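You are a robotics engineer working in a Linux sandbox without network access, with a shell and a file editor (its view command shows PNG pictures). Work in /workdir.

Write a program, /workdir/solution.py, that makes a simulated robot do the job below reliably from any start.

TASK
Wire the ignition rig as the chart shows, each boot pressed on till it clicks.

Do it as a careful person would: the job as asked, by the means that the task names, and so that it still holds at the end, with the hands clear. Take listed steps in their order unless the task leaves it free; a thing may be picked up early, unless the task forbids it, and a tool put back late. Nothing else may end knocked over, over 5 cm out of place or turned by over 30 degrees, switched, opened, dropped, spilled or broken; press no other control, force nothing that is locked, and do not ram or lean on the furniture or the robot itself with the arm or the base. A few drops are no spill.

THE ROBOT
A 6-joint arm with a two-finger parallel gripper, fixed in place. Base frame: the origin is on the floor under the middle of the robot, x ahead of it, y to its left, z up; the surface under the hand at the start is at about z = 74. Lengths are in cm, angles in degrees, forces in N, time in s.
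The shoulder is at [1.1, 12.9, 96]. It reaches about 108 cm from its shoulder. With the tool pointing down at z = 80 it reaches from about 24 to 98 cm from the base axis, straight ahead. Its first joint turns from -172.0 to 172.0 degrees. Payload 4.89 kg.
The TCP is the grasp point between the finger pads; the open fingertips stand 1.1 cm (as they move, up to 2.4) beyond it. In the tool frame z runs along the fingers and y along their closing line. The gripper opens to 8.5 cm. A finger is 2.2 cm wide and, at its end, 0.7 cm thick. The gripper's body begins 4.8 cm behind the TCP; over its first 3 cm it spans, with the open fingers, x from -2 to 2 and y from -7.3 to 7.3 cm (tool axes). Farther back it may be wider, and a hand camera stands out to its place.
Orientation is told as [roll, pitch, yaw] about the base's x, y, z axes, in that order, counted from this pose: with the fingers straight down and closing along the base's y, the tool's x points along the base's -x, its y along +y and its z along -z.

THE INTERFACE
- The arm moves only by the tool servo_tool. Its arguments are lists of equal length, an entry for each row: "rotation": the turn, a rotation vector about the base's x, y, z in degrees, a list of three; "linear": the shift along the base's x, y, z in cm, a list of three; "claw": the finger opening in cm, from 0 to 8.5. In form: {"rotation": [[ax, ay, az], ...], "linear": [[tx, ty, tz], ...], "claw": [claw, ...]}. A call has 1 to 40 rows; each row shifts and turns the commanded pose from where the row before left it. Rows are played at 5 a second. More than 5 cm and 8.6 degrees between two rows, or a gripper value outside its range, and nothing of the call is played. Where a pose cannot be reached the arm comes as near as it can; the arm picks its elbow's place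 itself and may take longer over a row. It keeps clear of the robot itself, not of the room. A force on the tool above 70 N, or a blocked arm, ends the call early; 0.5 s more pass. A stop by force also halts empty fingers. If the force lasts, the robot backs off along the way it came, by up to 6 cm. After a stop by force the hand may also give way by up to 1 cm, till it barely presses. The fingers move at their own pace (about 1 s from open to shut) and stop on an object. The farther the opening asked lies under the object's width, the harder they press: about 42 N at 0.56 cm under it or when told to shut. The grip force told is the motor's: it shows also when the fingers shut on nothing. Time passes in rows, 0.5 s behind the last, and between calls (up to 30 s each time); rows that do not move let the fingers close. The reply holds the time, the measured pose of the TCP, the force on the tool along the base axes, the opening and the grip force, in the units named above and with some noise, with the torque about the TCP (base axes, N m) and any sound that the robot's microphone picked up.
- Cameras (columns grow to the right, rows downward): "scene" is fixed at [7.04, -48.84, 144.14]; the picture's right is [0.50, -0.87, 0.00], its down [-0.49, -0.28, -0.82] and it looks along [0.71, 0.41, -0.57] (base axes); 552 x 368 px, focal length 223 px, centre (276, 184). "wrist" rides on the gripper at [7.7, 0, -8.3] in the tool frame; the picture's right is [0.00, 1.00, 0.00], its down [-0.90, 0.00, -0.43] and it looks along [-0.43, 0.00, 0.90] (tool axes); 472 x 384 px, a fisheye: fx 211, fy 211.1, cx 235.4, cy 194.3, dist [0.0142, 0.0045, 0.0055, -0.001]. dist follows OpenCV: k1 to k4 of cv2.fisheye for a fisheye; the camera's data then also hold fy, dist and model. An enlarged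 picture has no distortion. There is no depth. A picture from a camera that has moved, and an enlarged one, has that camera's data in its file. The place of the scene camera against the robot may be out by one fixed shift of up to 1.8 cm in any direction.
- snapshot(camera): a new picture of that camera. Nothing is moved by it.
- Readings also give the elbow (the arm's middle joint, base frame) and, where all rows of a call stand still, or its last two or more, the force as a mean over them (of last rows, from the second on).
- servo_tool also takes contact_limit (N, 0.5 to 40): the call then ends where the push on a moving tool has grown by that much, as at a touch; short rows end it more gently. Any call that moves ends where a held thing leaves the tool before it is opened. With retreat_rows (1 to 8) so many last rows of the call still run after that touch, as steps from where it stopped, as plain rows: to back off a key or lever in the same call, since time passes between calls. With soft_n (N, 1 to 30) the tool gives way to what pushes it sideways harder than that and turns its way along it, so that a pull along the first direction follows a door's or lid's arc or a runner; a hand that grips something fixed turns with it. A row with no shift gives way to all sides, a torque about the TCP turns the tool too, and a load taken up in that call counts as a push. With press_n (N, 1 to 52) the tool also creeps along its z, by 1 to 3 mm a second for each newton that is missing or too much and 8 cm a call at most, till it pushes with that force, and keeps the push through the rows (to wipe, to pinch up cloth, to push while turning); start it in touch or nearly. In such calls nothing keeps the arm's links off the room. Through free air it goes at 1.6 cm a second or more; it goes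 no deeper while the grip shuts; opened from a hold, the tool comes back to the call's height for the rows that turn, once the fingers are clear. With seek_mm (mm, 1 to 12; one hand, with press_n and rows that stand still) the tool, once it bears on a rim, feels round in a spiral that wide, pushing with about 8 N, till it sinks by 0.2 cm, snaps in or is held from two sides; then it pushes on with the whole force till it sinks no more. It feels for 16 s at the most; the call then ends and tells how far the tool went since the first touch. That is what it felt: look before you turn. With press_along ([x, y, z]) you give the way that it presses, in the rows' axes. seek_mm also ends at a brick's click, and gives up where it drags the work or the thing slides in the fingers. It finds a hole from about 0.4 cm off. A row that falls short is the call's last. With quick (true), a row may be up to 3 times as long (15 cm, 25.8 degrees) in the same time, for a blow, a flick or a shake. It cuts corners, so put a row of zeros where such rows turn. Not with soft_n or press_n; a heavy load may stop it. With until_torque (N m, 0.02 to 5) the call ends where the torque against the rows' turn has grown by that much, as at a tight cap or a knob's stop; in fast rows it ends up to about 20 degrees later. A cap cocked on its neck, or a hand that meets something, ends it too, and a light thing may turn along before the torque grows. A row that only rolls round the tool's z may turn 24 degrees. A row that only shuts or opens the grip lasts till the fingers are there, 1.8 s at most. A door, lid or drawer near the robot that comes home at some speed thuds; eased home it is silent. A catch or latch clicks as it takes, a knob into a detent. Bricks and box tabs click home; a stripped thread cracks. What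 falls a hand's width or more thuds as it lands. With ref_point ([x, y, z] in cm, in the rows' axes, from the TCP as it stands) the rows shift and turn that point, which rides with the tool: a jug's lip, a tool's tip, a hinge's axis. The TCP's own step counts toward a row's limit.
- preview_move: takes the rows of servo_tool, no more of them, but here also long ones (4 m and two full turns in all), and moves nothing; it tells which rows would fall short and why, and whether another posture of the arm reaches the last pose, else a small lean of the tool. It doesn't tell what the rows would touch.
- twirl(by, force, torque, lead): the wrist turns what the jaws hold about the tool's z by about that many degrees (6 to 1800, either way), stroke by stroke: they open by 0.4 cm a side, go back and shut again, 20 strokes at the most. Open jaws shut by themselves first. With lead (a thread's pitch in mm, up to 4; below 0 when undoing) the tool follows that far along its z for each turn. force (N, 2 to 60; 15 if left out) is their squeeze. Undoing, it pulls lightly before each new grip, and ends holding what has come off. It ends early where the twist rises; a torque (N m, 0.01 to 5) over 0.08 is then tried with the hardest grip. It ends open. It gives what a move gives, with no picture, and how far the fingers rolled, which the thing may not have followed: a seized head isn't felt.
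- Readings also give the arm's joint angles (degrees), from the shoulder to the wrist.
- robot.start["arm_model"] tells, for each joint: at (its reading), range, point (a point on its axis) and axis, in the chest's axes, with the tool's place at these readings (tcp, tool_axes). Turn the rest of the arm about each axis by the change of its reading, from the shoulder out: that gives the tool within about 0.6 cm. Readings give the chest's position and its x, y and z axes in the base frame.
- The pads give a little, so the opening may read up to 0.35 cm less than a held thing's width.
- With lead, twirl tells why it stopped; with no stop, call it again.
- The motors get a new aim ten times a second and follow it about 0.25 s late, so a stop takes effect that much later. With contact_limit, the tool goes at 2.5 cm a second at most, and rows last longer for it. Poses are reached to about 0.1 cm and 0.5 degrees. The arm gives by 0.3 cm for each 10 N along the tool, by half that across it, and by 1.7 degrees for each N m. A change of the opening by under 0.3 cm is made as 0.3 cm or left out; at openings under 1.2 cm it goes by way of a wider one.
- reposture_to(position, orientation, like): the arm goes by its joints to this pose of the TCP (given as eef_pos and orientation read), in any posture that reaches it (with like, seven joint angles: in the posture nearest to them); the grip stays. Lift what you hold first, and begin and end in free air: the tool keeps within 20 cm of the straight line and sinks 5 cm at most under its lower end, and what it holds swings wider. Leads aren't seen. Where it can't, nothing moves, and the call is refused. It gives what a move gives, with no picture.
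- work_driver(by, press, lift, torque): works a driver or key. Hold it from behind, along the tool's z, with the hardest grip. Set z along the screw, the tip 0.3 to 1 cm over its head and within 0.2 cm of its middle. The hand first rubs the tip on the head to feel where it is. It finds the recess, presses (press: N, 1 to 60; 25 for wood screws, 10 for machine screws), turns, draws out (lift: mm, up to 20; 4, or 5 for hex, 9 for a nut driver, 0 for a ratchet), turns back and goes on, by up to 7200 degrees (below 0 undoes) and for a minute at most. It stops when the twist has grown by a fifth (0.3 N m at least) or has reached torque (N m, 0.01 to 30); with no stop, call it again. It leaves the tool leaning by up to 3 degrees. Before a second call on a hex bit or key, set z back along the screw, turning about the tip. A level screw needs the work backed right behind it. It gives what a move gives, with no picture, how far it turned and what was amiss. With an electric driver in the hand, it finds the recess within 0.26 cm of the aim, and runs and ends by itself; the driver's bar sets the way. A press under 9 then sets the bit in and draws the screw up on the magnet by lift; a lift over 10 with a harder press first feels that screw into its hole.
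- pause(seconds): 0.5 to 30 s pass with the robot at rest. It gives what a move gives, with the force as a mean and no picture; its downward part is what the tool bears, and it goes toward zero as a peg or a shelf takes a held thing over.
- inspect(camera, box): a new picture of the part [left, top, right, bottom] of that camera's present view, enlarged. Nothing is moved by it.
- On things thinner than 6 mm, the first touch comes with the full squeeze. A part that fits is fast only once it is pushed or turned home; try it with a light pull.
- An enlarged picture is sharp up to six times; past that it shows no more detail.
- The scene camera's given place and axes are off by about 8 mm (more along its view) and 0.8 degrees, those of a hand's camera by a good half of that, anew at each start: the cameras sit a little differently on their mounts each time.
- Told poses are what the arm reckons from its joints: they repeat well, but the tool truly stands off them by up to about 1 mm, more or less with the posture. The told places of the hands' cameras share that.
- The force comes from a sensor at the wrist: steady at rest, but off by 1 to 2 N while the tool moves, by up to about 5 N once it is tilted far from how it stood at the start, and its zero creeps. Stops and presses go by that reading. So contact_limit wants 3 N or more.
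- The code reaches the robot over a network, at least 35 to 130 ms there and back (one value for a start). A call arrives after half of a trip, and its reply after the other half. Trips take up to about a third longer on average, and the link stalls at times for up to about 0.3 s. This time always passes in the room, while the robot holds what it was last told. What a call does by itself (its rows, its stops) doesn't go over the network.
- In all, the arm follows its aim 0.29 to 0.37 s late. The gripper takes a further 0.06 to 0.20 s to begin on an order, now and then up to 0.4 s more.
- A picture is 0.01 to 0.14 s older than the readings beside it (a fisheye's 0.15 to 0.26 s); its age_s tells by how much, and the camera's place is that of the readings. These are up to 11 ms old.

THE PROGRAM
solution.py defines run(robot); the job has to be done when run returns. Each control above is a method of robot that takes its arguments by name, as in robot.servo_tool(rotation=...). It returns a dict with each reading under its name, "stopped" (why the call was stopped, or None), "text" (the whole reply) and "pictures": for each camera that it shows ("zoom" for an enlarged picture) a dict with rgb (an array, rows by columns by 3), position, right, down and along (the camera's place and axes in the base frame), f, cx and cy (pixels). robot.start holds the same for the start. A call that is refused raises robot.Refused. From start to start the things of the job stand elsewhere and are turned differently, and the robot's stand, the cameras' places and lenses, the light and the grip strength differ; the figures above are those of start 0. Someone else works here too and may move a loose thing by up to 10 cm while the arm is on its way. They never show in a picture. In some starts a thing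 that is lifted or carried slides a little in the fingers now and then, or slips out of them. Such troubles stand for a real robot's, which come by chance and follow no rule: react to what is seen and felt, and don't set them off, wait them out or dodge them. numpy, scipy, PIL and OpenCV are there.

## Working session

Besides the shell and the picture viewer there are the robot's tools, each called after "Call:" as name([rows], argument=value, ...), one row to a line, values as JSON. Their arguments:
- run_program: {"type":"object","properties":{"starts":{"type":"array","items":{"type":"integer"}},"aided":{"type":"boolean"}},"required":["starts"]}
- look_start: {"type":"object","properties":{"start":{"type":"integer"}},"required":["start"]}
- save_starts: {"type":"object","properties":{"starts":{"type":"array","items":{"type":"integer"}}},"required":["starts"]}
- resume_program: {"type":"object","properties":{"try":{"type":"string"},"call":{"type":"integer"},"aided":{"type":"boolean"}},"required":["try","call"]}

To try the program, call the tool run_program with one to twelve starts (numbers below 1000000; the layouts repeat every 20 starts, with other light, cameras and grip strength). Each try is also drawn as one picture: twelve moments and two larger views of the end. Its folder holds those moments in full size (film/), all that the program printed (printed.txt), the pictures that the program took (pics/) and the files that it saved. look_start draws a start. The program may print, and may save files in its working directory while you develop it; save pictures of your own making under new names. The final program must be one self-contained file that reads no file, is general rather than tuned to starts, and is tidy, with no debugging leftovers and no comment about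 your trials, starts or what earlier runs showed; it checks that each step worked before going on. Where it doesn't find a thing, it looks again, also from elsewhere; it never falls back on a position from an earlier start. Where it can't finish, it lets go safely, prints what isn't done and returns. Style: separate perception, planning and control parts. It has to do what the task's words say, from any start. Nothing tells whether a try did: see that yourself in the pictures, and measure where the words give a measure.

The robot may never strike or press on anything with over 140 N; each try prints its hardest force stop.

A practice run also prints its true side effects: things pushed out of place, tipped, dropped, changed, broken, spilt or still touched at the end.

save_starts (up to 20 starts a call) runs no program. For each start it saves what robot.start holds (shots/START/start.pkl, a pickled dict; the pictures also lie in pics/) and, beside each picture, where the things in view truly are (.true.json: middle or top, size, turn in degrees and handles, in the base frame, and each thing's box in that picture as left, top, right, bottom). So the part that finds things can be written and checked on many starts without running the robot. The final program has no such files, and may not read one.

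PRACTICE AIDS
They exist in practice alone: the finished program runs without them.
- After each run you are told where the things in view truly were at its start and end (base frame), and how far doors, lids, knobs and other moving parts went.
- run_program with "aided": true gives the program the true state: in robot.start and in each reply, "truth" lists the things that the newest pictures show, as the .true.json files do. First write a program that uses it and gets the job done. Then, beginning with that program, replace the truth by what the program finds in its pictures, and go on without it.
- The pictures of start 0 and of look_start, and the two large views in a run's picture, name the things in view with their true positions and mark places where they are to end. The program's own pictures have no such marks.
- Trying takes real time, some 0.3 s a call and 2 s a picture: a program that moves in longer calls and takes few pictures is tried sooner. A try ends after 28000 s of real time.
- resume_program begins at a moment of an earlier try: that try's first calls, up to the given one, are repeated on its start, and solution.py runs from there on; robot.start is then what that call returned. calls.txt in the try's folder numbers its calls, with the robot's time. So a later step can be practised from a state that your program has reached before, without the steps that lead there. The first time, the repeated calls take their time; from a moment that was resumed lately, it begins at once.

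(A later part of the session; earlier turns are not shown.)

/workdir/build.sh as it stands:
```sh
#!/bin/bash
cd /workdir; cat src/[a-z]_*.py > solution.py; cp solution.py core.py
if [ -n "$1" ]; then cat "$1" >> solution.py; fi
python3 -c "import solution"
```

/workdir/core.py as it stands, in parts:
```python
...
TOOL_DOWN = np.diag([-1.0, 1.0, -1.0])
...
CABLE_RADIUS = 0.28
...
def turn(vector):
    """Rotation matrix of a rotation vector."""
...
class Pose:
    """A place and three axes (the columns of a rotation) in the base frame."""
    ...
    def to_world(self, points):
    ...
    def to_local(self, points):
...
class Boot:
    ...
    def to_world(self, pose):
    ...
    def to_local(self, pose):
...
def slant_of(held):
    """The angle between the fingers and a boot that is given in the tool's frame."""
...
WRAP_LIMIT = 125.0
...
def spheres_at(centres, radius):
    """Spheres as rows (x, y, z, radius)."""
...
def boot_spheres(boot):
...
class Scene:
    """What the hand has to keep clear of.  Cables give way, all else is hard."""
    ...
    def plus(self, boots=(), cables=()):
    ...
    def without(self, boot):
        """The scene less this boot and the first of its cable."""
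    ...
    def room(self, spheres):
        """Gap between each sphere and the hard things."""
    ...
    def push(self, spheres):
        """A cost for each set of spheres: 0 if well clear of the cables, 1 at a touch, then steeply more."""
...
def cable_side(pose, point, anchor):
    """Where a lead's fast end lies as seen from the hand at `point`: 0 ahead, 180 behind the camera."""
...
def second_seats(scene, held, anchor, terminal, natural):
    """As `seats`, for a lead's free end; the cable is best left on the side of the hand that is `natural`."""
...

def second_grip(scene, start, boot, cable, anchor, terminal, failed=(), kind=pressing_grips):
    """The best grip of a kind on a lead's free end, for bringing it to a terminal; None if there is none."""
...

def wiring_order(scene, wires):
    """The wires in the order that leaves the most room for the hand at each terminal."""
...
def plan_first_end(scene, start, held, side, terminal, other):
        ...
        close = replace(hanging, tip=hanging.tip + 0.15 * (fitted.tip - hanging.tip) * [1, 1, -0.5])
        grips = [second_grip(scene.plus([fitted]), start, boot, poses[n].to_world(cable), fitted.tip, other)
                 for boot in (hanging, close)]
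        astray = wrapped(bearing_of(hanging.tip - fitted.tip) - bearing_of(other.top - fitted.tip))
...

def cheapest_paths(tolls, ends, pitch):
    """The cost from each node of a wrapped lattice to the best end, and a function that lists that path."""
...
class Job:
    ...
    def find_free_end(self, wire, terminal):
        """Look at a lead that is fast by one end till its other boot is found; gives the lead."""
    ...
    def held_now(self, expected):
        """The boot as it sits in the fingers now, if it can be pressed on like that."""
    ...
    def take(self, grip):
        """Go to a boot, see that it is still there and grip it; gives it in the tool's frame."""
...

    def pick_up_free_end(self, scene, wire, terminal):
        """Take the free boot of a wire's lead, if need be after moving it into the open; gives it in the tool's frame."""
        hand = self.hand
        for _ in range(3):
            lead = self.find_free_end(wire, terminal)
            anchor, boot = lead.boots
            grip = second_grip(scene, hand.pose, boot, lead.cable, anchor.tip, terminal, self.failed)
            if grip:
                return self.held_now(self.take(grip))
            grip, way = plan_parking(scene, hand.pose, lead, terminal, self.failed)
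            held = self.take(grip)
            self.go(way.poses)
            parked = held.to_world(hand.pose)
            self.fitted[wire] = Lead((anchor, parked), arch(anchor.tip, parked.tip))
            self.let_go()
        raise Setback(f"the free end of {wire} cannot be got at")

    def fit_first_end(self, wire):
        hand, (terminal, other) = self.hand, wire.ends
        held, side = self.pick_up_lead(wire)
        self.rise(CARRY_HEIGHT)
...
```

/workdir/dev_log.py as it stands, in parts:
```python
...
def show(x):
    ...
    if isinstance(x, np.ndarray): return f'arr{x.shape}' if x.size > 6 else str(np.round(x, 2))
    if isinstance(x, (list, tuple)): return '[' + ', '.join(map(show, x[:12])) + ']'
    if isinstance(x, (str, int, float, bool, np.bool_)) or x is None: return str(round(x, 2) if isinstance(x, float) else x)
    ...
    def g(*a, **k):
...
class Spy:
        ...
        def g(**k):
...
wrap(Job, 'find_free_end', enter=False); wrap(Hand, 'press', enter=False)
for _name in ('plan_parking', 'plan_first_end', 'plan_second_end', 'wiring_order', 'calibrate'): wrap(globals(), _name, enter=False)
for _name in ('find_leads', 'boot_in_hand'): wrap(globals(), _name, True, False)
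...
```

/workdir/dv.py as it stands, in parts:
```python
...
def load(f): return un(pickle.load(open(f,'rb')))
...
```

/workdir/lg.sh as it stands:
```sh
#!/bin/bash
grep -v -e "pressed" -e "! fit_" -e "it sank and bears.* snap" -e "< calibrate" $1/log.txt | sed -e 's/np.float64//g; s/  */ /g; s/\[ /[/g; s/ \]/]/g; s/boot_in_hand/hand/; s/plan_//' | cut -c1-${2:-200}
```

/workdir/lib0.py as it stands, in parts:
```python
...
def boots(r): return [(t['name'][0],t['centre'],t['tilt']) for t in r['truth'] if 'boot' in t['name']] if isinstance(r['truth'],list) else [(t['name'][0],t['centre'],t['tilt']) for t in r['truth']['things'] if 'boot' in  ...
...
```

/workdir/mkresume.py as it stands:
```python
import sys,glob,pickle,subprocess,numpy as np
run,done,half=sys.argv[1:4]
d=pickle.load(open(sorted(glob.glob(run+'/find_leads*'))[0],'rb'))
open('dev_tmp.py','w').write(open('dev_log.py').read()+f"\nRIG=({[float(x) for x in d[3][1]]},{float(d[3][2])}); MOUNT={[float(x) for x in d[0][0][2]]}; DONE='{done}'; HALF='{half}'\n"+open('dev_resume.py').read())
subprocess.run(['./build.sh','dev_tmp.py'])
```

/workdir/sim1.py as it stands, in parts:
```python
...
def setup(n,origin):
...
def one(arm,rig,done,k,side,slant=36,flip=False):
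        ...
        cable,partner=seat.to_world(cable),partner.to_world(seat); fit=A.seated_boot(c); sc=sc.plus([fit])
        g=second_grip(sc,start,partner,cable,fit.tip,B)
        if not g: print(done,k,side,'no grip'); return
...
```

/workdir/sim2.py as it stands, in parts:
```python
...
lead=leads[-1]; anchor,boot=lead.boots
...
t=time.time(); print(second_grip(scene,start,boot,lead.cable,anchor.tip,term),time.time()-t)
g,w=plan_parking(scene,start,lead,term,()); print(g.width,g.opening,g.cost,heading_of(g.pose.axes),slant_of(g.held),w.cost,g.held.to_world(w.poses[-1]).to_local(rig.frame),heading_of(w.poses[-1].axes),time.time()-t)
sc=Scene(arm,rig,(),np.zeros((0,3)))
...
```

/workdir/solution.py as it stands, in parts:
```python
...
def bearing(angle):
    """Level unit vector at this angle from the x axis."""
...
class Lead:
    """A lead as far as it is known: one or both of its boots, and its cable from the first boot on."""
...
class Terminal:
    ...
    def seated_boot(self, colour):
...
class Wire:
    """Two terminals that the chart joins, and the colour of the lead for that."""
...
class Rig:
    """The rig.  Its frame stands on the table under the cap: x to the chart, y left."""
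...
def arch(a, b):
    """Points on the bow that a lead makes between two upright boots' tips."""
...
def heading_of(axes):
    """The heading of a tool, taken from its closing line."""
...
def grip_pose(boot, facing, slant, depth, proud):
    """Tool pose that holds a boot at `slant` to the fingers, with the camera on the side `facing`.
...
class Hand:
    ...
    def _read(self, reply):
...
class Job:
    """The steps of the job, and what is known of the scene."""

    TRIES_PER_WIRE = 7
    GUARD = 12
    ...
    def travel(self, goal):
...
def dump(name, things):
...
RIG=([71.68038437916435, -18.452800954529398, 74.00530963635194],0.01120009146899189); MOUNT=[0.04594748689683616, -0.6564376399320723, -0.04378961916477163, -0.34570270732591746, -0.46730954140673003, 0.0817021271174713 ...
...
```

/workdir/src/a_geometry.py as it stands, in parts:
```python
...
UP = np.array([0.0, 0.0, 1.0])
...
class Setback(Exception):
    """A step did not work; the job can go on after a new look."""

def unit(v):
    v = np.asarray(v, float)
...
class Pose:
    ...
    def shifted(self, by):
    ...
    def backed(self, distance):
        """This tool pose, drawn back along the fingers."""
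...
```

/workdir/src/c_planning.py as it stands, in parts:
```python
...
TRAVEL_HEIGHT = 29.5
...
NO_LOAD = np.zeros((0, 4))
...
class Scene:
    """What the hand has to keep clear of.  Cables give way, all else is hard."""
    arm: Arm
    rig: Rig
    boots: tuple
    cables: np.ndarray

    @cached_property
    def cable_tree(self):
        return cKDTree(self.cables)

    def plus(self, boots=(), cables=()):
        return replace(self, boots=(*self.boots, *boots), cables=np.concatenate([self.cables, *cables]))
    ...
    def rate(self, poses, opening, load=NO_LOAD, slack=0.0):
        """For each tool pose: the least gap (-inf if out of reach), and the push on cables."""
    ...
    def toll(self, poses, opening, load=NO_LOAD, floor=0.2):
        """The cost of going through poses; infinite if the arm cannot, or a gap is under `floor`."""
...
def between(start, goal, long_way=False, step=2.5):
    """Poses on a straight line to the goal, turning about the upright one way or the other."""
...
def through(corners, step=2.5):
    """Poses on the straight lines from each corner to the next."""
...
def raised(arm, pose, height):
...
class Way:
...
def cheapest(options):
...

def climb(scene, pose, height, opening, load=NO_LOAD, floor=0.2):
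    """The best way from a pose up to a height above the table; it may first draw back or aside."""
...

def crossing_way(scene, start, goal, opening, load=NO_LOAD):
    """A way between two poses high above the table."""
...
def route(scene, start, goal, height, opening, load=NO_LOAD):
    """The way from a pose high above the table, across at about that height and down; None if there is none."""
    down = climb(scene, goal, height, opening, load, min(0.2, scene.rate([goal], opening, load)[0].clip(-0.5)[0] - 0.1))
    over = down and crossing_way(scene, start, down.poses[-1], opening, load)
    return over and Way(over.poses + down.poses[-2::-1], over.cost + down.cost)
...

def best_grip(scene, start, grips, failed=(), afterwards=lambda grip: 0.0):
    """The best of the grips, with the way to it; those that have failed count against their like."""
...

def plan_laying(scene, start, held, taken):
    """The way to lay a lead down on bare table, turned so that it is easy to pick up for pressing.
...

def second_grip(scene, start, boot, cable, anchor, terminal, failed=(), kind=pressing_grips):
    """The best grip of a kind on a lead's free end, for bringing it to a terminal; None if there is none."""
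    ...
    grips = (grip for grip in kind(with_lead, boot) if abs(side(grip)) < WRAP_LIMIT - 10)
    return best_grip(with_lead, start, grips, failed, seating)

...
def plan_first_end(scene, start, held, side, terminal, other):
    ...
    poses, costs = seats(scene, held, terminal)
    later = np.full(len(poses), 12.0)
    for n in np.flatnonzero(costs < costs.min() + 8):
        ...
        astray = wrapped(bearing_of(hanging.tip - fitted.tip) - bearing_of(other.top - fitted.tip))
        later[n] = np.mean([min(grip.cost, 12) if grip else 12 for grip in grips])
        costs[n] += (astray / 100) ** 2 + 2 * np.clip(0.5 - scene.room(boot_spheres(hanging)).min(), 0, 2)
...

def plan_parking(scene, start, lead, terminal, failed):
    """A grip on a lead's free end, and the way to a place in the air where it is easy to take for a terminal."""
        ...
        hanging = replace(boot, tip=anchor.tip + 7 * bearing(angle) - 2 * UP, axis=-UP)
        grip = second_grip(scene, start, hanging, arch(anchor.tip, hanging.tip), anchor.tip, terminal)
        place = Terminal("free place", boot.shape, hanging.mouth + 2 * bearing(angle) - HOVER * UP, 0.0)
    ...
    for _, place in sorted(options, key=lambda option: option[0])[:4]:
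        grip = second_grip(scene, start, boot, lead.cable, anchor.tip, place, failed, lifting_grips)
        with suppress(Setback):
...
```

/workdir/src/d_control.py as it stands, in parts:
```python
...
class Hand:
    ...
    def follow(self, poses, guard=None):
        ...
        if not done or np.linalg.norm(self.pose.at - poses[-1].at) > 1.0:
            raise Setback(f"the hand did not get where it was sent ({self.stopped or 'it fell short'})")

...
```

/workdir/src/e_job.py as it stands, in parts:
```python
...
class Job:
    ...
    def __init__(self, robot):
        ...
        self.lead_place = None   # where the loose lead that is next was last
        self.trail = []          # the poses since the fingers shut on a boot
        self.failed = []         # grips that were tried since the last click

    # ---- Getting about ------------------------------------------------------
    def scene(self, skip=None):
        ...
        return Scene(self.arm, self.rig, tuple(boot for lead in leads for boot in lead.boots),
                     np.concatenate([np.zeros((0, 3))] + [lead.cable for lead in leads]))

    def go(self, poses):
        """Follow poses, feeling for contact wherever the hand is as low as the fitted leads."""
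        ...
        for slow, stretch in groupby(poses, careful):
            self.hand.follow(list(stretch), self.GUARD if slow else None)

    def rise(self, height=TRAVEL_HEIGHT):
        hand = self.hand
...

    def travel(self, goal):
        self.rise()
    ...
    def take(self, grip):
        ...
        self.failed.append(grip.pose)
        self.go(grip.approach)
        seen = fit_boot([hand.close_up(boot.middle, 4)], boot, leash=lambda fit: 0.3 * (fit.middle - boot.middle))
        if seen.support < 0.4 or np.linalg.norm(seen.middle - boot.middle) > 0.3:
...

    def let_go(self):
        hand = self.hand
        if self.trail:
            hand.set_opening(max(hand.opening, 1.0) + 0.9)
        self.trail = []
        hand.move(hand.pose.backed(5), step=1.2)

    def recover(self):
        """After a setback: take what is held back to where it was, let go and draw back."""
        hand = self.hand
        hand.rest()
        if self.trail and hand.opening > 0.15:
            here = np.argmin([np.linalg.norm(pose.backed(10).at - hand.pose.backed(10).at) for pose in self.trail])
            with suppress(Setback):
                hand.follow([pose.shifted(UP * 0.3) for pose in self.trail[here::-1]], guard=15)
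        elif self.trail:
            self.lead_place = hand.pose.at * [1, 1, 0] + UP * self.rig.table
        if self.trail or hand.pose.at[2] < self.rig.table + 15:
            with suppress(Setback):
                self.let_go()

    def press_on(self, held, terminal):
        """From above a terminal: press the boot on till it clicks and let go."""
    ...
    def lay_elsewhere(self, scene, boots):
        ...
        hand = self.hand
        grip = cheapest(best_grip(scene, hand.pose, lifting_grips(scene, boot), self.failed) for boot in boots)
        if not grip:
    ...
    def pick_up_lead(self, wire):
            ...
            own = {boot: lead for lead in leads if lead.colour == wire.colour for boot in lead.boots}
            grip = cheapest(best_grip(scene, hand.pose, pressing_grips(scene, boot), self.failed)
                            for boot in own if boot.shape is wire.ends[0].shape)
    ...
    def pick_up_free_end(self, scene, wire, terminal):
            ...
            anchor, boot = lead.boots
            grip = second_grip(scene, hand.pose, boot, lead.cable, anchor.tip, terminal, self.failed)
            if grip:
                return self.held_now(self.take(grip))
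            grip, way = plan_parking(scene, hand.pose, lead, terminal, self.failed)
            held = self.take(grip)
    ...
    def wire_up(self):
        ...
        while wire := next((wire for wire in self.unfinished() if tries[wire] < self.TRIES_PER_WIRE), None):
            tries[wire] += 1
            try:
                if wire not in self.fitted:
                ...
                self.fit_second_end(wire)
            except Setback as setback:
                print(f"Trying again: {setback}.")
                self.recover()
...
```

View /workdir/runs/022_start4/film.png

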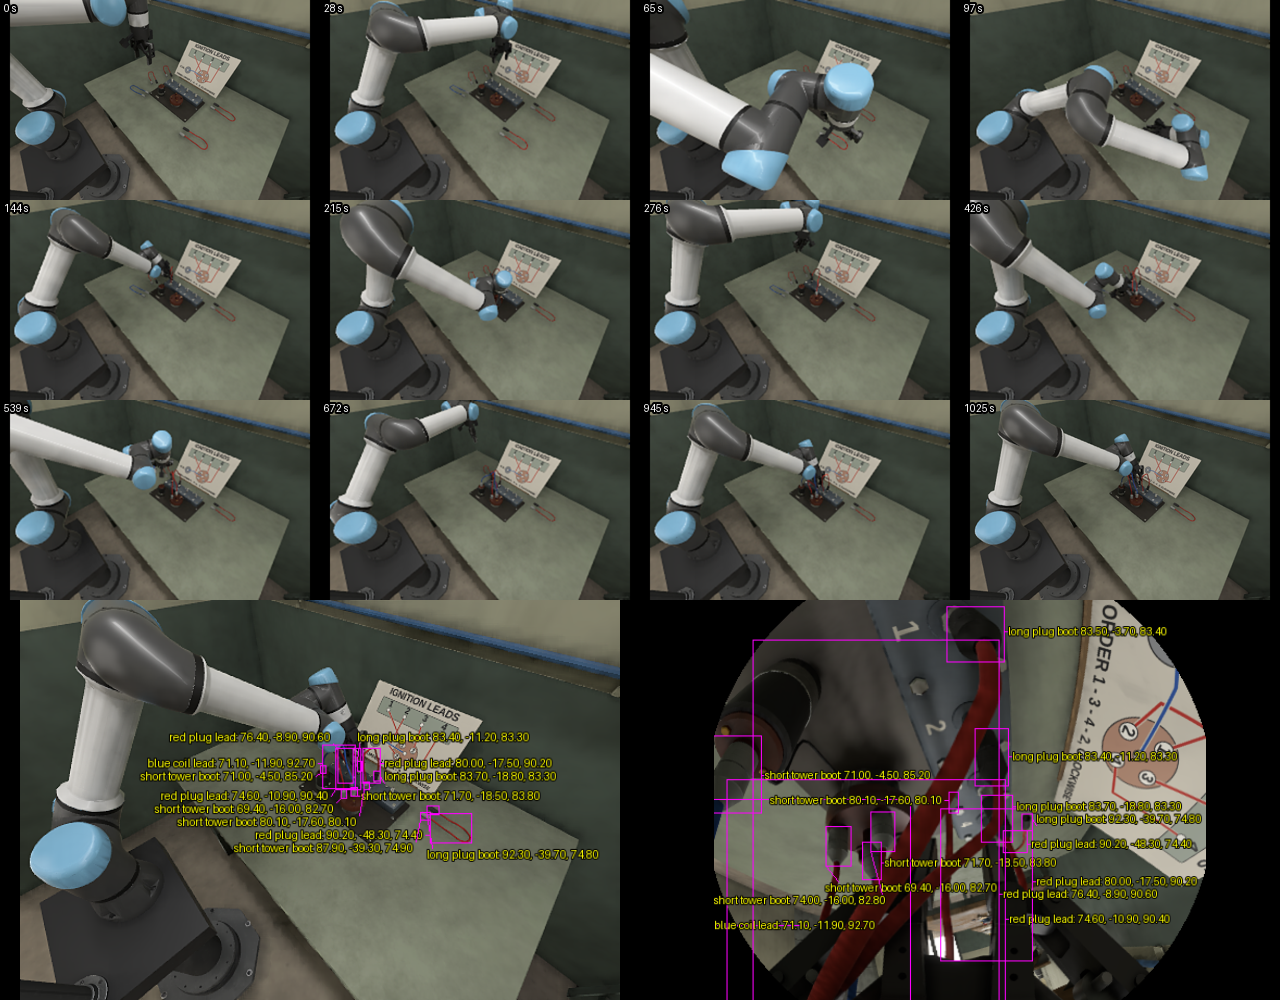

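```bash
cd /workdir && cat > ed.py <<'EOF'
P='src/c_planning.py'; J='src/e_job.py'; B='src/b_perception.py'; G='src/a_geometry.py'; C='src/d_control.py'
def sub(path, old, new, many=False):
    s=open(path).read(); assert s.count(old)>=1, (path, old[:60]); assert many or s.count(old)==1, ('many', old[:60]); open(path,'w').write(s.replace(old,new))
def block(path, first, nxt, new):
    s=open(path).read(); a=s.index(first); b=s.index(nxt,a+len(first)); open(path,'w').write(s[:a]+new+s[b:])
EOF
python3 - <<'EOF'
from ed import *
sub(P,'''    """What the hand has to keep clear of.  Cables give way, all else is hard."""
    arm: Arm
    rig: Rig
    boots: tuple
    cables: np.ndarray
''','''    """What the hand has to keep clear of.  Cables give way, all else is hard.

    `failed` are the poses of grips that came to nothing; no grip may cost more than `limit`.
    """
    arm: Arm
    rig: Rig
    boots: tuple
    cables: np.ndarray
    failed: tuple = ()
    limit: float = 10.0
''')
block(P,'def climb(','def crossing_way','''def climbs(scene, pose, height, opening, load=NO_LOAD, floor=0.2):
    """Ways from a pose up to a height above the table: straight, or first back or aside."""
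    rear, side = -unit(pose.axes[:, 2] * [1, 1, 0]), pose.axes[:, 1]
    shifts = [-back * pose.axes[:, 2] for back in (4, 8, 13)]
    shifts += [4 * rear + UP, 8 * rear + 2 * UP, 3 * side + 4 * rear + 5 * UP, -3 * side + 4 * rear + 5 * UP]
    for corners in [[pose]] + [[pose, pose.shifted(shift)] for shift in shifts]:
        poses = [pose] + through(corners + [raised(scene.arm, corners[-1], scene.rig.table + height)], 2.0)
        yield Way(poses, scene.toll(poses, opening, load, floor))


''')
sub(P,'''    down = climb(scene, goal, height, opening, load, min(0.2, scene.rate([goal], opening, load)[0].clip(-0.5)[0] - 0.1))
''','''    down, floor = None, min(0.2, scene.rate([goal], opening, load)[0].clip(-0.5)[0] - 0.1)
    for way in climbs(scene, goal, height, opening, load, floor):
        down = cheapest([down, way])
        if way.cost < 0.03 * len(way.poses):
            break
''')
block(P,'def best_grip(','def plan_laying','''def best_grip(scene, start, grips, afterwards=lambda grip: 0.0):
    """The best of the grips, with the way to it; those that have failed count against their like."""
    best, limit = None, scene.limit
    for grip in islice(grips, 60):
        if grip.cost > limit:
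            break
        cost = grip.cost + afterwards(grip)
        cost += 3 * sum(np.linalg.norm(grip.pose.backed(10).at - pose.backed(10).at) < 2.5 for pose in scene.failed)
        way = cost < limit and route(scene, start, grip.pose.backed(5), TRAVEL_HEIGHT, grip.opening)
        if way and cost + way.cost < limit:
            limit = cost + way.cost
            best = replace(grip, cost=limit, approach=way.poses)
    return best


''')
sub(P,'terminal, failed=(), kind=pressing_grips)','terminal, kind=pressing_grips)')
sub(P,'best_grip(with_lead, start, grips, failed, seating)','best_grip(with_lead, start, grips, seating)')
sub(P,'def plan_parking(scene, start, lead, terminal, failed):','def plan_parking(scene, start, lead, terminal):')
sub(P,'anchor.tip, place, failed, lifting_grips)','anchor.tip, place, lifting_grips)')
sub(P,'later = np.full(len(poses), 12.0)','later = np.full(len(poses), scene.limit + 2)')
sub(P,'np.mean([min(grip.cost, 12) if grip else 12 for grip in grips])','np.mean([grip.cost if grip else later[n] for grip in grips])')
sub(J,', self.failed) for boot in boots)',') for boot in boots)')
sub(J,'pressing_grips(scene, boot), self.failed)','pressing_grips(scene, boot))')
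sub(J,'anchor.tip, terminal, self.failed)','anchor.tip, terminal)')
sub(J,'lead, terminal, self.failed)','lead, terminal)')
sub(J,'''        self.trail = []          # the poses since the fingers shut on a boot
        self.failed = []         # grips that were tried since the last click
''','''        self.way_in = []         # the poses by which the hand came to a lead
        self.trail = []          # the poses since the fingers shut on that lead
        self.failed = []         # grips that were tried since the last click
        self.tries = 0           # earlier tries at the wire in hand
''')
sub(J,'''[lead.cable for lead in leads]))

    def go(''','''[lead.cable for lead in leads]),
                     tuple(self.failed), limit=10.0 + 3 * self.tries)

    def go(''')
sub(J,'    def go(self, poses):','    def go(self, poses, guard=GUARD):')
sub(J,'self.GUARD if slow else None','guard if slow else None')
block(J,'    def rise(','    def travel','''    def retrace(self, poses):
        """Go back along poses to the first, as far as nothing holds the hand."""
        hand = self.hand
        here = np.argmin([np.linalg.norm(pose.backed(10).at - hand.pose.backed(10).at) for pose in poses])
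        with suppress(Setback):
            self.go(poses[max(here - 1, 0)::-1], guard=18)

    def rise(self, height=TRAVEL_HEIGHT):
        """Go up to a height above the table; a way on which the hand is caught is given up for the next."""
        hand = self.hand
        if hand.pose.at[2] > self.rig.table + height - 0.5:
            return
        ways = sorted(climbs(self.scene(), hand.pose, height, hand.opening, floor=-5), key=lambda way: way.cost)
        for guard, way in product((self.GUARD, 28), ways[:4]):
            with suppress(Setback):
                return self.go(way.poses[1:], guard)
            self.retrace(way.poses)
        raise Stuck("the hand is caught")

''')
sub(G,'''def unit(v):''','''class Stuck(Exception):
    """The job cannot go on."""


def unit(v):''')
sub(J,'''        self.go(grip.approach)
''','''        self.way_in = [hand.pose, *grip.approach, *between(grip.approach[-1], grip.pose, step=1.2)]
        self.go(grip.approach)
''')
block(J,'    def let_go(','    def press_on','''    def let_go(self):
        hand = self.hand
        hand.set_opening(max(hand.opening, 1.0) + 0.9)
        self.way_in, self.trail = [], []
        hand.move(hand.pose.backed(5), step=1.2, guard=18)

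    def recover(self):
        """After a setback: take what is held back to where it was, let go and leave by the way the hand came."""
        hand, way_in, trail = self.hand, self.way_in, self.trail
        self.way_in, self.trail = [], []
        hand.rest()
        if trail and hand.opening > 0.15:
            self.retrace([pose.shifted(UP * 0.3) for pose in trail])
        elif len(trail) > 1:
            self.lead_place = hand.pose.at * [1, 1, 0] + UP * self.rig.table
        if trail:
            hand.set_opening(max(hand.opening, 1.0) + 0.9)
        if any(np.linalg.norm(pose.at - hand.pose.at) < 2.5 for pose in way_in):
            self.retrace(way_in)

''')
sub(J,'''            tries[wire] += 1
''','''            self.tries = tries[wire]
            tries[wire] += 1
''')
sub(J,'''    except Setback as setback:
        print(f"Stopped: {setback}.")''','''    except (Setback, Stuck) as trouble:
        print(f"Stopped: {trouble}.")
        job.recover()''')
sub(C,'''raise Setback(f"the hand did not get where it was sent ({self.stopped or 'it fell short'})")''','''raise Setback("the hand fell short of where it was sent" if done else "the hand met something")''')
EOF
./build.sh dev_log.py; sed -i 's/g,w=plan_parking(scene,start,lead,term,())/g,w=plan_parking(scene,start,lead,term)/' sim2.py; python3 sim2.py | head -2; python3 mkresume.py runs/021_start4 12b 3
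```

```text
None 0.05524301528930664
0.56 2.06 4.477835656434717 67.58807313552444 48.505709661166854 0.7778949780901687 Boot(shape=BootShape(name='short', neck=0.39, radius=0.94, shoulder=0.9, groove=1.8, length=3.18), colour='red', tip=array([ 4.2, -4.8,  9.3]), axis=array([ 0.,  0., -1.]), support=0.7920853561825223) 60.01120009146899 8.559590101242065
```

Call:
resume_program(try="021_start4", call=369, aided=true)

```text
start 4: the program ran to its end; ended at 2811 s after 625 calls; force stops 0; side effects: none; picture: runs/023_start4/film.png
truly, at the start (base frame, cm): blue coil lead middle [60.3, 12.9, 74.4]; short tower boot middle [59.8, 3.8, 74.9], turned -69.0 degrees; short tower boot middle [64.1, 4.6, 74.9], turned -98.0 degrees; red plug lead middle [80.4, 17.9, 74.4]; short tower boot middle [74.3, 10.8, 74.9], turned -112.0 degrees; long plug boot middle [78.4, 9.2, 74.8], turned -118.0 degrees; red plug lead middle [97.0, 15.3, 74.4]; short tower boot middle [90.3, 8.8, 74.9], turned -117.0 degrees; long plug boot middle [94.3, 6.8, 74.8], turned -123.0 degrees; red plug lead middle [60.3, -45.4, 74.4]; short tower boot middle [56.7, -36.9, 74.9], turned -76.0 degrees; long plug boot middle [61.1, -36.6, 74.8], turned -29.0 degrees; red plug lead middle [90.2, -48.3, 74.4]; short tower boot middle [87.9, -39.3, 74.9], turned -84.0 degrees; long plug boot middle [92.3, -39.7, 74.8], turned -38.0 degrees
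truly, at the end (base frame, cm): blue coil lead middle [72.0, -12.0, 92.5]; short tower boot middle [71.7, -18.5, 83.8], turned -16.0 degrees; short tower boot middle [71.0, -4.5, 85.2], turned -134.0 degrees; red plug lead middle [75.7, -13.7, 91.2]; short tower boot middle [69.4, -16.1, 82.6], turned -34.0 degrees; long plug boot middle [83.5, -11.2, 83.3], turned -91.0 degrees; red plug lead middle [83.9, -15.1, 90.3]; short tower boot middle [82.9, -15.6, 80.6], turned -122.0 degrees; long plug boot middle [83.8, -18.8, 83.3], turned -113.0 degrees; red plug lead middle [79.6, -10.4, 91.0]; short tower boot middle [74.1, -16.1, 82.6], turned 10.0 degrees; long plug boot middle [83.6, -3.6, 83.3], turned -60.0 degrees; red plug lead middle [76.4, -23.5, 90.9]; short tower boot middle [69.4, -20.8, 82.6], turned -66.0 degrees; long plug boot middle [83.6, -26.4, 83.3], turned 0.0 degrees
Trying again: the free end of the red lead from the plug 3 to the rear right tower cannot be got at.
Trying again: the free end of the red lead from the plug 3 to the rear right tower cannot be got at.
Trying again: the free end of the red lead from the plug 3 to the rear right tower cannot be got at.
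Trying again: the boot has moved.
Trying again: the free end of the red lead from the plug 3 to the rear right tower cannot be got at.
Trying again: the lead is not in the fingers.
Trying again: the free end of the red lead from the plug 3 to the rear right tower cannot be got at.
[Wire(colour='red', ends=(Terminal(name='plug 3', shape=BootShape(name='long', neck=0.39, radius=0.84, shoulder=0.9, groove=2.19, length=4.19), top=array([ 83.68044279, -18.75045521,  83.10530964]), depth=2.0), Terminal(name='rear right tower', shape=BootShape(name='short', neck=0.39, radius=0.94, shoulder=0.9, groove=1.8, length=3.18), top=array([ 74.03084371, -20.80234154,  82.37530964]), depth=1.4)))]
calls 625 cpu 1315
```

```bash
cd /workdir && ./lg.sh runs/023_start4 190 | grep -v -e "> fit_second" -e "> recover" | sed -e 's/{<rl \[83.68 -18.75 83.2\] \[-0. -0. -1.\] s1.00>//' | head -75
```

```text
[13] inspect seated 7 ['2:30/21', '2:30/22', '2:31/24', '2:30/23']
[22] < find_free_end  <rs [79.99 -17.86 80.11] [0.22 -0.02 -0.98] s0.76> L30}
[22] < second_end way 0.8 top 13 to P([75.4 -24.1 87.] h60)
[22] < parking [grip 4.4 op2.1 sl33 P([78.6 -18.7 85.3] h78) <rs [2.04 0. 5.02] [0.54 0. 0.84] s0.76>, way 0.8 top 13 to P([75.4 -24.1 87.] h60)]
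[22] > take grip 4.4 op2.1 sl33 P([78.6 -18.7 85.3] h78) <rs [2.04 0. 5.02] [0.54 0. 0.84] s0.76>
[45] < find_free_end  <rs [80.01 -17.69 80.06] [0.23 -0.01 -0.97] s0.64> L30}
[45] < second_end way 0.8 top 15 to P([75.2 -24.4 86.7] h60)
[45] < parking [grip 4.4 op2.1 sl49 P([78.4 -18.9 84.8] h69) <rs [2.84 0. 4.33] [0.75 0. 0.66] s0.64>, way 0.8 top 15 to P([75.2 -24.4 86.7] h60)]
[45] > take grip 4.4 op2.1 sl49 P([78.4 -18.9 84.8] h69) <rs [2.84 0. 4.33] [0.75 0. 0.66] s0.64>
[68] < find_free_end  <rs [79.97 -17.64 80.12] [0.23 0. -0.97] s0.69> L30}
[68] < second_end way 0.8 top 15 to P([75.2 -24.4 86.7] h60)
[68] < parking [grip 4.4 op2.1 sl48 P([78.3 -18.9 84.9] h69) <rs [2.82 -0. 4.35] [0.74 -0. 0.67] s0.69>, way 0.8 top 15 to P([75.2 -24.4 86.7] h60)]
[68] > take grip 4.4 op2.1 sl48 P([78.3 -18.9 84.9] h69) <rs [2.82 -0. 4.35] [0.74 -0. 0.67] s0.69>
[93] inspect seated 7 ['2:29/21', '2:30/22', '2:31/24', '2:30/23']
[102] < find_free_end  <rs [79.96 -17.63 80.13] [0.2 0. -0.98] s0.77> L30}
[102] < second_end way 0.9 top 13 to P([75.5 -24.6 86.6] h75)
[102] < parking [grip 4.8 op2.1 sl53 P([78.9 -19.1 84.9] h89) <rs [3.01 -0. 4.12] [0.79 -0. 0.61] s0.77>, way 0.9 top 13 to P([75.5 -24.6 86.6] h75)]
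[102] > take grip 4.8 op2.1 sl53 P([78.9 -19.1 84.9] h89) <rs [3.01 -0. 4.12] [0.79 -0. 0.61] s0.77>
[123] < find_free_end  <rs [79.98 -17.6 80.06] [0.21 -0.01 -0.98] s0.82> L30}
[123] < second_end way 0.9 top 13 to P([75.5 -24.7 86.6] h75)
[123] < parking [grip 4.8 op2.1 sl53 P([78.9 -19. 84.8] h89) <rs [3.04 0. 4.09] [0.8 0. 0.6] s0.82>, way 0.9 top 13 to P([75.5 -24.7 86.6] h75)]
[123] > take grip 4.8 op2.1 sl53 P([78.9 -19. 84.8] h89) <rs [3.04 0. 4.09] [0.8 0. 0.6] s0.82>
[146] < find_free_end  <rs [79.73 -17.38 80.08] [0.17 -0. -0.98] s0.77> L30}
[146] < second_end way 0.9 top 13 to P([75.5 -24.7 86.6] h75)
[146] < parking [grip 4.8 op2.1 sl53 P([78.8 -18.8 84.9] h87) <rs [3.03 0. 4.1] [0.8 0. 0.6] s0.77>, way 0.9 top 13 to P([75.5 -24.7 86.6] h75)]
[146] > take grip 4.8 op2.1 sl53 P([78.8 -18.8 84.9] h87) <rs [3.03 0. 4.1] [0.8 0. 0.6] s0.77>
[173] inspect seated 7 ['2:29/21', '2:30/22', '2:31/24', '2:30/22']
[182] < find_free_end  <rs [79.69 -17.49 80.1] [0.11 -0.07 -0.99] s0.66> L30}
[182] < second_end way 0.9 top 15 to P([75.3 -24.2 86.9] h60)
[182] < parking [grip 7.8 op2.1 sl37 P([78.7 -18.1 85.3] h71) <rs [2.28 0. 4.85] [0.6 0. 0.8] s0.66>, way 0.9 top 15 to P([75.3 -24.2 86.9] h60)]
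[182] > take grip 7.8 op2.1 sl37 P([78.7 -18.1 85.3] h71) <rs [2.28 0. 4.85] [0.6 0. 0.8] s0.66>
[204] < find_free_end  <rs [79.87 -17.51 80.04] [0.19 0. -0.98] s0.79> L30}
[204] < second_end way 0.9 top 13 to P([75.4 -24.1 87.] h60)
[204] < parking [grip 8.0 op2.1 sl32 P([78.6 -18.4 85.2] h74) <rs [2. 0. 5.04] [0.53 0. 0.85] s0.79>, way 0.9 top 13 to P([75.4 -24.1 87.] h60)]
[204] > take grip 8.0 op2.1 sl32 P([78.6 -18.4 85.2] h74) <rs [2. 0. 5.04] [0.53 0. 0.85] s0.79>
[225] < find_free_end  <rs [79.85 -17.48 80.06] [0.21 0.01 -0.98] s0.70> L30}
[225] < second_end way 0.9 top 13 to P([75.4 -24.1 87.1] h60)
[225] < parking [grip 7.7 op2.1 sl31 P([78.5 -18.4 85.2] h76) <rs [1.96 0. 5.07] [0.52 -0. 0.86] s0.70>, way 0.9 top 13 to P([75.4 -24.1 87.1] h60)]
[225] > take grip 7.7 op2.1 sl31 P([78.5 -18.4 85.2] h76) <rs [1.96 0. 5.07] [0.52 -0. 0.86] s0.70>
[251] inspect seated 7 ['2:29/21', '2:30/22', '2:31/24', '2:30/23']
[260] < find_free_end  <rs [80.04 -17.66 79.85] [0.23 -0.09 -0.97] s0.67> L30}
[260] < second_end way 1.1 top 15 to P([75.2 -24.5 86.6] h60)
[260] < parking [grip 11.0 op2.1 sl53 P([78.4 -18.6 84.6] h71) <rs [3.03 0. 4.09] [0.8 0. 0.6] s0.67>, way 1.1 top 15 to P([75.2 -24.5 86.6] h60)]
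[260] > take grip 11.0 op2.1 sl53 P([78.4 -18.6 84.6] h71) <rs [3.03 0. 4.09] [0.8 0. 0.6] s0.67>
[282] < find_free_end  <rs [79.87 -17.49 80.02] [0.22 0.01 -0.98] s0.78> L30}
[282] < second_end way 1.8 top 13 to P([76.3 -24.7 87.3] h-75)
[282] < parking [grip 10.6 op1.4 sl-39 P([79.3 -18.9 85.6] h-64) <rs [-2.4 -0. 5.26] [-0.63 -0. 0.77] s0.78>, way 1.8 top 13 to P([76.3 -24.7 87.3] h-75)]
[282] > take grip 10.6 op1.4 sl-39 P([79.3 -18.9 85.6] h-64) <rs [-2.4 -0. 5.26] [-0.63 -0. 0.77] s0.78>
[303] < find_free_end  <rs [80.96 -12.77 78.54] [0.16 0.23 -0.96] s0.55> L32}
[303] < second_end way 6.5 top 13 to P([76.3 -24.6 87.3] h-75)
[303] < parking [grip 17.3 op1.4 sl-38 P([79.4 -15.3 83.5] h-119) <rs [-2.32 0. 5.32] [-0.61 0. 0.79] s0.55>, way 6.5 top 13 to P([76.3 -24.6 87.3] h-75)]
[303] > take grip 17.3 op1.4 sl-38 P([79.4 -15.3 83.5] h-119) <rs [-2.32 0. 5.32] [-0.61 0. 0.79] s0.55>
[309] ! take the boot has moved
[325] inspect seated 7 ['2:29/21', '2:30/22', '2:31/24', '2:30/23']
[334] < find_free_end  <rs [79.67 -14.09 80.2] [0.18 0.2 -0.96] s0.82> L30}
[334] < second_end way 2.0 top 15 to P([76.2 -24.4 86.9] h-75)
[334] < parking [grip 7.0 op2.1 sl-41 P([78.7 -16.3 84.9] h-93) <rs [-2.51 -0. 4.66] [-0.66 -0. 0.75] s0.82>, way 2.0 top 15 to P([76.2 -24.4 86.9] h-75)]
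[334] > take grip 7.0 op2.1 sl-41 P([78.7 -16.3 84.9] h-93) <rs [-2.51 -0. 4.66] [-0.66 -0. 0.75] s0.82>
[355] < find_free_end  <rs [79.59 -14.09 80.17] [0.15 0.21 -0.96] s0.76> L30}
[355] < second_end way 2.0 top 15 to P([76.2 -24.4 86.9] h-75)
[355] < parking [grip 9.8 op2.1 sl-41 P([78.8 -16.3 84.9] h-94) <rs [-2.47 0. 4.7] [-0.65 0. 0.76] s0.76>, way 2.0 top 15 to P([76.2 -24.4 86.9] h-75)]
[355] > take grip 9.8 op2.1 sl-41 P([78.8 -16.3 84.9] h-94) <rs [-2.47 0. 4.7] [-0.65 0. 0.76] s0.76>
[377] < find_free_end  <rs [79.49 -14.09 80.03] [0.15 0.21 -0.97] s0.80> L30}
[377] < second_end way 2.0 top 15 to P([76.2 -24.4 86.9] h-75)
[377] < parking [grip 9.7 op2.1 sl-41 P([78.7 -16.3 84.8] h-94) <rs [-2.47 0. 4.69] [-0.65 0. 0.76] s0.80>, way 2.0 top 15 to P([76.2 -24.4 86.9] h-75)]
[377] > take grip 9.7 op2.1 sl-41 P([78.7 -16.3 84.8] h-94) <rs [-2.47 0. 4.69] [-0.65 0. 0.76] s0.80>
[405] inspect seated 7 ['2:29/21', '2:30/22', '2:31/24', '2:30/22']
[414] < find_free_end  <rs [79.63 -14.06 80.2] [0.16 0.21 -0.97] s0.82> L30}
[414] < second_end way 2.2 top 15 to P([76.3 -24.7 87.] h-75)
[414] < parking [grip 14.5 op2.1 sl-44 P([79.3 -16.5 85.1] h-71) <rs [-2.66 -0. 4.77] [-0.7 -0. 0.71] s0.82>, way 2.2 top 15 to P([76.3 -24.7 87.] h-75)]
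[414] > take grip 14.5 op2.1 sl-44 P([79.3 -16.5 85.1] h-71) <rs [-2.66 -0. 4.77] [-0.7 -0. 0.71] s0.82>
[423] ! take the lead is not in the fingers
[439] inspect seated 7 ['2:28/21', '2:30/22', '2:31/24', '2:32/22']
[448] < find_free_end  <rs [78.46 -14.35 79.05] [-0.12 -0.13 -0.98] s0.97> L30}
[448] < second_end way 4.7 top 15 to P([76.2 -24.5 86.8] h-75)
```

```bash
cd /workdir && python3 mkresume.py runs/021_start4 12b 3 && cat >> solution.py <<'EOF'

def _exp(robot):
    robot.start["pictures"] = robot.snapshot(camera="wrist")["pictures"]
    job = Job(robot); hand = job.hand
    job.rig = Rig(*RIG); hand.mount = np.array(MOUNT); T = job.rig.terminals
    def tr():
        t = robot.snapshot(camera="wrist")['truth']
        return [(x['centre'], x['yaw']) for x in t if 'boot' in x['name'] and np.hypot(x['centre'][0]-83.7, x['centre'][1]+18.8) < 6]
    for c, a, b in (('red','plug 1','rear left tower'),('red','plug 2','front left tower'),('blue','coil','centre tower')):
        w = Wire(c,(T[a],T[b])); bs = tuple(e.seated_boot(c) for e in w.ends); job.fitted[w] = Lead(bs, arch(bs[0].tip, bs[1].tip))
    boot = T['plug 3'].seated_boot('red')
    pose = grip_pose(boot, -bearing(60), 36, 0.9, 0.8)
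    print(heading_of(pose.axes))
    hand.set_opening(2.6); job.travel(pose.backed(5)); hand.move(pose, 1.2, 12); print(tr()); hand.set_opening(0); print(hand.opening)
    for k in range(6):
        r = robot.servo_tool(rotation=[[0,0,2.5]]*2+[[0,0,0]]*3, linear=[[0,0,0]]*5, claw=[0]*5, ref_point=(boot.middle-hand.pose.at).tolist())
        hand._read(r); print(round(heading_of(hand.pose.axes),1), r['force'], r['torque'], r['opening'], r.get('heard'), r['stopped'])
        if abs(r['torque'][2]) > 0.6: break
    print(tr()); hand.set_opening(2.6); hand.rest(1); print(tr())
    hand.move(hand.pose.backed(5), 1.2, 12); print(tr())
_run = _exp
EOF
cat > order.py <<'EOF'
from sim1 import *
from itertools import combinations
import json
arm,rig=setup(4,eval(sys.argv[1])); out={}
for k in sys.argv[3]:
    rest=[x for x in '1234b' if x!=k]
    for n in range(5):
        for done in combinations(rest,n):
            done=''.join(done); cs=[]
            for side in (1,-1):
                r=one(arm,rig,done,k,side); cs.append(float(r[0].cost+r[1].cost+r[2].cost) if r else 99)
            out[done+':'+k]=cs; json.dump(out,open(sys.argv[2],'w'))
EOF
OMP_NUM_THREADS=1 nohup python3 order.py "(71.7,-18.45)" ord_far.json 3241b > ord_far.txt 2>&1 &
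```

```text
(no output)
```

Call:
resume_program(try="021_start4", call=369, aided=true)

```text
start 4: the program ran to its end; ended at 900 s after 19 calls; force stops 0; side effects: none; picture: runs/024_start4/film.png
truly, at the start (base frame, cm): blue coil lead middle [60.3, 12.9, 74.4]; short tower boot middle [59.8, 3.8, 74.9], turned -69.0 degrees; short tower boot middle [64.1, 4.6, 74.9], turned -98.0 degrees; red plug lead middle [80.4, 17.9, 74.4]; short tower boot middle [74.3, 10.8, 74.9], turned -112.0 degrees; long plug boot middle [78.4, 9.2, 74.8], turned -118.0 degrees; red plug lead middle [97.0, 15.3, 74.4]; short tower boot middle [90.3, 8.8, 74.9], turned -117.0 degrees; long plug boot middle [94.3, 6.8, 74.8], turned -123.0 degrees; red plug lead middle [60.3, -45.4, 74.4]; short tower boot middle [56.7, -36.9, 74.9], turned -76.0 degrees; long plug boot middle [61.1, -36.6, 74.8], turned -29.0 degrees; red plug lead middle [90.2, -48.3, 74.4]; short tower boot middle [87.9, -39.3, 74.9], turned -84.0 degrees; long plug boot middle [92.3, -39.7, 74.8], turned -38.0 degrees
truly, at the end (base frame, cm): blue coil lead middle [72.0, -12.0, 92.5]; short tower boot middle [71.7, -18.5, 83.8], turned -16.0 degrees; short tower boot middle [71.0, -4.5, 85.2], turned -135.0 degrees; red plug lead middle [76.6, -12.2, 90.8]; short tower boot middle [69.4, -16.1, 82.6], turned -34.0 degrees; long plug boot middle [83.7, -11.2, 83.3], turned -92.0 degrees; red plug lead middle [79.6, -19.5, 90.2]; short tower boot middle [79.6, -19.3, 80.0], turned -76.0 degrees; long plug boot middle [83.7, -18.8, 83.3], turned -76.0 degrees; red plug lead middle [77.5, -9.6, 90.8]; short tower boot middle [74.1, -16.1, 82.6], turned 10.0 degrees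; long plug boot middle [83.6, -3.6, 83.3], turned -61.0 degrees; red plug lead middle [90.2, -48.3, 74.4]; short tower boot middle [87.9, -39.3, 74.9], turned -84.0 degrees; long plug boot middle [92.3, -39.7, 74.8], turned -38.0 degrees
59.99999999999997
[([80.0, -17.8, 80.1], -104.0), ([83.7, -18.8, 83.3], -106.0)]
1.67
64.8 [-0.3, 0.2, 1.1] [-0.15, -0.07, -0.26] 1.67 None None
69.6 [-1.2, 0.4, 1.7] [-0.19, -0.07, -0.26] 1.67 None None
74.8 [-0.8, 1.5, 0.7] [-0.11, -0.12, -0.23] 1.67 None None
79.8 [-0.9, -0.2, 2.0] [-0.28, -0.05, -0.22] 1.67 None None
84.6 [-0.6, 0.5, 2.3] [-0.24, 0.0, -0.18] 1.67 None None
89.6 [-0.4, 0.7, 2.8] [-0.23, -0.04, -0.19] 1.67 None None
[([79.6, -19.3, 80.0], -76.0), ([83.7, -18.8, 83.3], -76.0)]
[([79.6, -19.3, 80.0], -76.0), ([83.7, -18.8, 83.3], -76.0)]
[([79.6, -19.3, 80.0], -76.0), ([83.7, -18.8, 83.3], -76.0)]
calls 19 cpu 0
```

```bash
cd /workdir && python3 - <<'EOF'
from ed import *
block(P,'def plan_parking(','def cheapest_paths','')
block(P,'def second_grip(','def wiring_order','''def second_grip(scene, start, lead, terminal):
    """The best grip on a lead's free end, for pressing it onto a terminal; None if there is none."""
    anchor, boot = lead.boots

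    def side(grip):
        return cable_side(grip.pose, boot.tip, anchor.tip)

    def seating(grip):
        return second_seats(scene, grip.held, anchor.tip, terminal, side(grip))[1].min() + 0.02 * max(0, abs(side(grip)) - 90)

    with_lead = scene.plus([boot], [lead.cable])
    grips = (grip for grip in pressing_grips(with_lead, boot) if abs(side(grip)) < WRAP_LIMIT - 10)
    return best_grip(with_lead, start, islice(grips, 60), seating)


def plan_swing(scene, start, lead, terminal):
    """A grip on a lead's fast boot, and poses that turn it on its post till the free end is easy to take.

    Both are None if no such turn helps.
    """
    anchor, boot = lead.boots
    bare, with_lead = scene.without(anchor), scene.plus([boot], [lead.cable])

    def swing(angle):
        return Pose(anchor.tip - turn(UP * angle) @ anchor.tip, turn(UP * angle))

    def steps(angle):
        return [swing(part) for part in np.linspace(0, angle, abs(angle) // 5 + 1)]

    @cache
    def gain(angle):
        spheres = np.vstack([boot_spheres(boot), spheres_at(lead.cable[8::3], CABLE_RADIUS)])
        swept = np.array([spheres_at(step.to_world(spheres[:, :3]), spheres[:, 3]) for step in steps(angle)])
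        swung = Lead((anchor, boot.to_world(swing(angle))), swing(angle).to_world(lead.cable))
        grip = bare.room(swept).min() > -0.6 and second_grip(scene, start, swung, terminal)
        return grip.cost + 0.2 * bare.push(swept).sum() if grip else np.inf

    def stroke(grip):
        ways = [Way([], np.inf)]
        for angle in range(-90, 91, 15):
            if angle and gain(angle) < scene.limit:
                poses = [Pose(step.to_world(grip.pose.at), step.axes @ grip.pose.axes) for step in steps(angle)]
                ways.append(Way(poses, gain(angle) + 0.3 * bare.toll(poses + [poses[-1].backed(5)], grip.width + 0.9)))
        return min(ways, key=lambda way: way.cost)

    grip = best_grip(with_lead, start, pressing_grips(with_lead, anchor), lambda grip: stroke(grip).cost)
    return grip, grip and stroke(grip).poses


''')
sub(P,'    for grip in islice(grips, 60):\n','    for grip in grips:\n')
sub(P,'''        grips = [second_grip(scene.plus([fitted]), start, boot, poses[n].to_world(cable), fitted.tip, other)
''','''        grips = [second_grip(scene.plus([fitted]), start, Lead((fitted, boot), poses[n].to_world(cable)), other)
''')
block(J,'    def pick_up_free_end(','    def fit_first_end','''    def pick_up_free_end(self, scene, wire, terminal):
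        """Take the free boot of a wire's lead, if need be after swinging it round; gives it in the tool's frame."""
        hand = self.hand
        for swings_left in (2, 1, 0):
            lead = self.find_free_end(wire, terminal)
            grip = second_grip(scene, hand.pose, lead, terminal)
            easier = replace(scene, limit=grip.cost) if grip else scene
            turning, poses = plan_swing(easier, hand.pose, lead, terminal) if swings_left and easier.limit > 3 else (None, None)
            if not turning:
                break
            self.take(turning)
            self.go(poses)
            swung = hand.pose.to_world(turning.pose.to_local(lead.cable))
            self.fitted[wire] = Lead((lead.boots[0], lead.boots[1].to_local(turning.pose).to_world(hand.pose)), swung)
            self.let_go()
        if not grip:
            raise Setback(f"the free end of {wire} cannot be got at")
        return self.held_now(self.take(grip))

''')
sub('sim1.py','second_grip(sc,start,partner,cable,fit.tip,B)','second_grip(sc,start,Lead((fit,partner),cable),B)')
sub('dev_log.py',"'plan_parking', ","'plan_swing', 'second_grip_', ")
sub('dev_log.py',"'second_grip_', ","")
sub('dev_log.py',"map(show, x[:12])","map(show, x[:12] if not (x and isinstance(x[0], Pose)) else [x[0], x[-1]])")
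EOF
./build.sh dev_log.py; cat > sim2.py <<'EOF'
from dv import *
from sim1 import setup
import time
d=load('runs/021_start4/find_free_end_0356.pkl'); rig=d[3]; leads=d[-1]
arm,_=setup(4,(71.7,-18.45))
lead=leads[-1]; anchor,boot=lead.boots
scene=Scene(arm,rig,tuple(b for l in leads[:-1] for b in l.boots),np.concatenate([l.cable for l in leads[:-1]])).plus([anchor])
term=rig.terminals['rear right tower']
start=Pose(rig.frame.to_world([-5,0,34]),TOOL_DOWN)
for a in range(-90,181,15):
    T=Pose(anchor.tip-turn(UP*a)@anchor.tip,turn(UP*a)); g=second_grip(scene,start,Lead((anchor,boot.to_world(T)),T.to_world(lead.cable)),term)
    print(a,g and (round(g.cost,1),round(heading_of(g.pose.axes)),g.opening),end='; ')
t=time.time(); g,w=plan_swing(scene,start,lead,term); print(g and (g.cost,g.opening,slant_of(g.held),heading_of(g.pose.axes),heading_of(w[-1].axes)),time.time()-t)
EOF
python3 sim2.py | sed 's/np.float64//g'; python3 -c "
import json;d=json.load(open('ord_far.json'))
for k,v in d.items(): print(k,[round(x,1) for x in v],end=' | ')"
```

```text
-90 None; -75 None; -60 None; -45 None; -30 None; -15 None; 0 None; 15 ((2.5), 100, 2.6799999999999997); 30 ((1.4), 89, 3.38); 45 ((1.8), 89, 3.38); 60 None; 75 ((2.9), 40, 3.38); 90 ((3.8), 10, 3.38); 105 ((4.7), 0, 2.6799999999999997); 120 None; 135 None; 150 None; 165 ((3.4), 70, 3.38); 180 ((2.8), -100, 2.6799999999999997); ((1.8318137070691058), 3.1799999999999997, (37.0), (70.0), (100.0)) 3.5021400451660156
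:3 [4.0, 3.9] | 1:3 [7.6, 8.8] | 2:3 [6.6, 9.4] | 4:3 [8.4, 11.6] | b:3 [15.5, 15.5] | 12:3 [7.6, 9.4] | 14:3 [99, 99] | 1b:3 [9.4, 9.8] | 24:3 [99, 99] | 2b:3 [9.4, 10.5] | 4b:3 [14.0, 21.7] | 124:3 [99, 99] | 12b:3 [9.4, 10.5] | 14b:3 [99, 99] | 24b:3 [99, 99] | 124b:3 [99, 99] | :2 [2.5, 2.8] | 1:2 [6.0, 8.6] | 3:2 [8.2, 2.8] | 
```

```bash
cd /workdir && python3 mkresume.py runs/021_start4 12b 3 && sed -i 's/TRIES_PER_WIRE = 7/TRIES_PER_WIRE = 3/' solution.py
```

```text
(no output)
```

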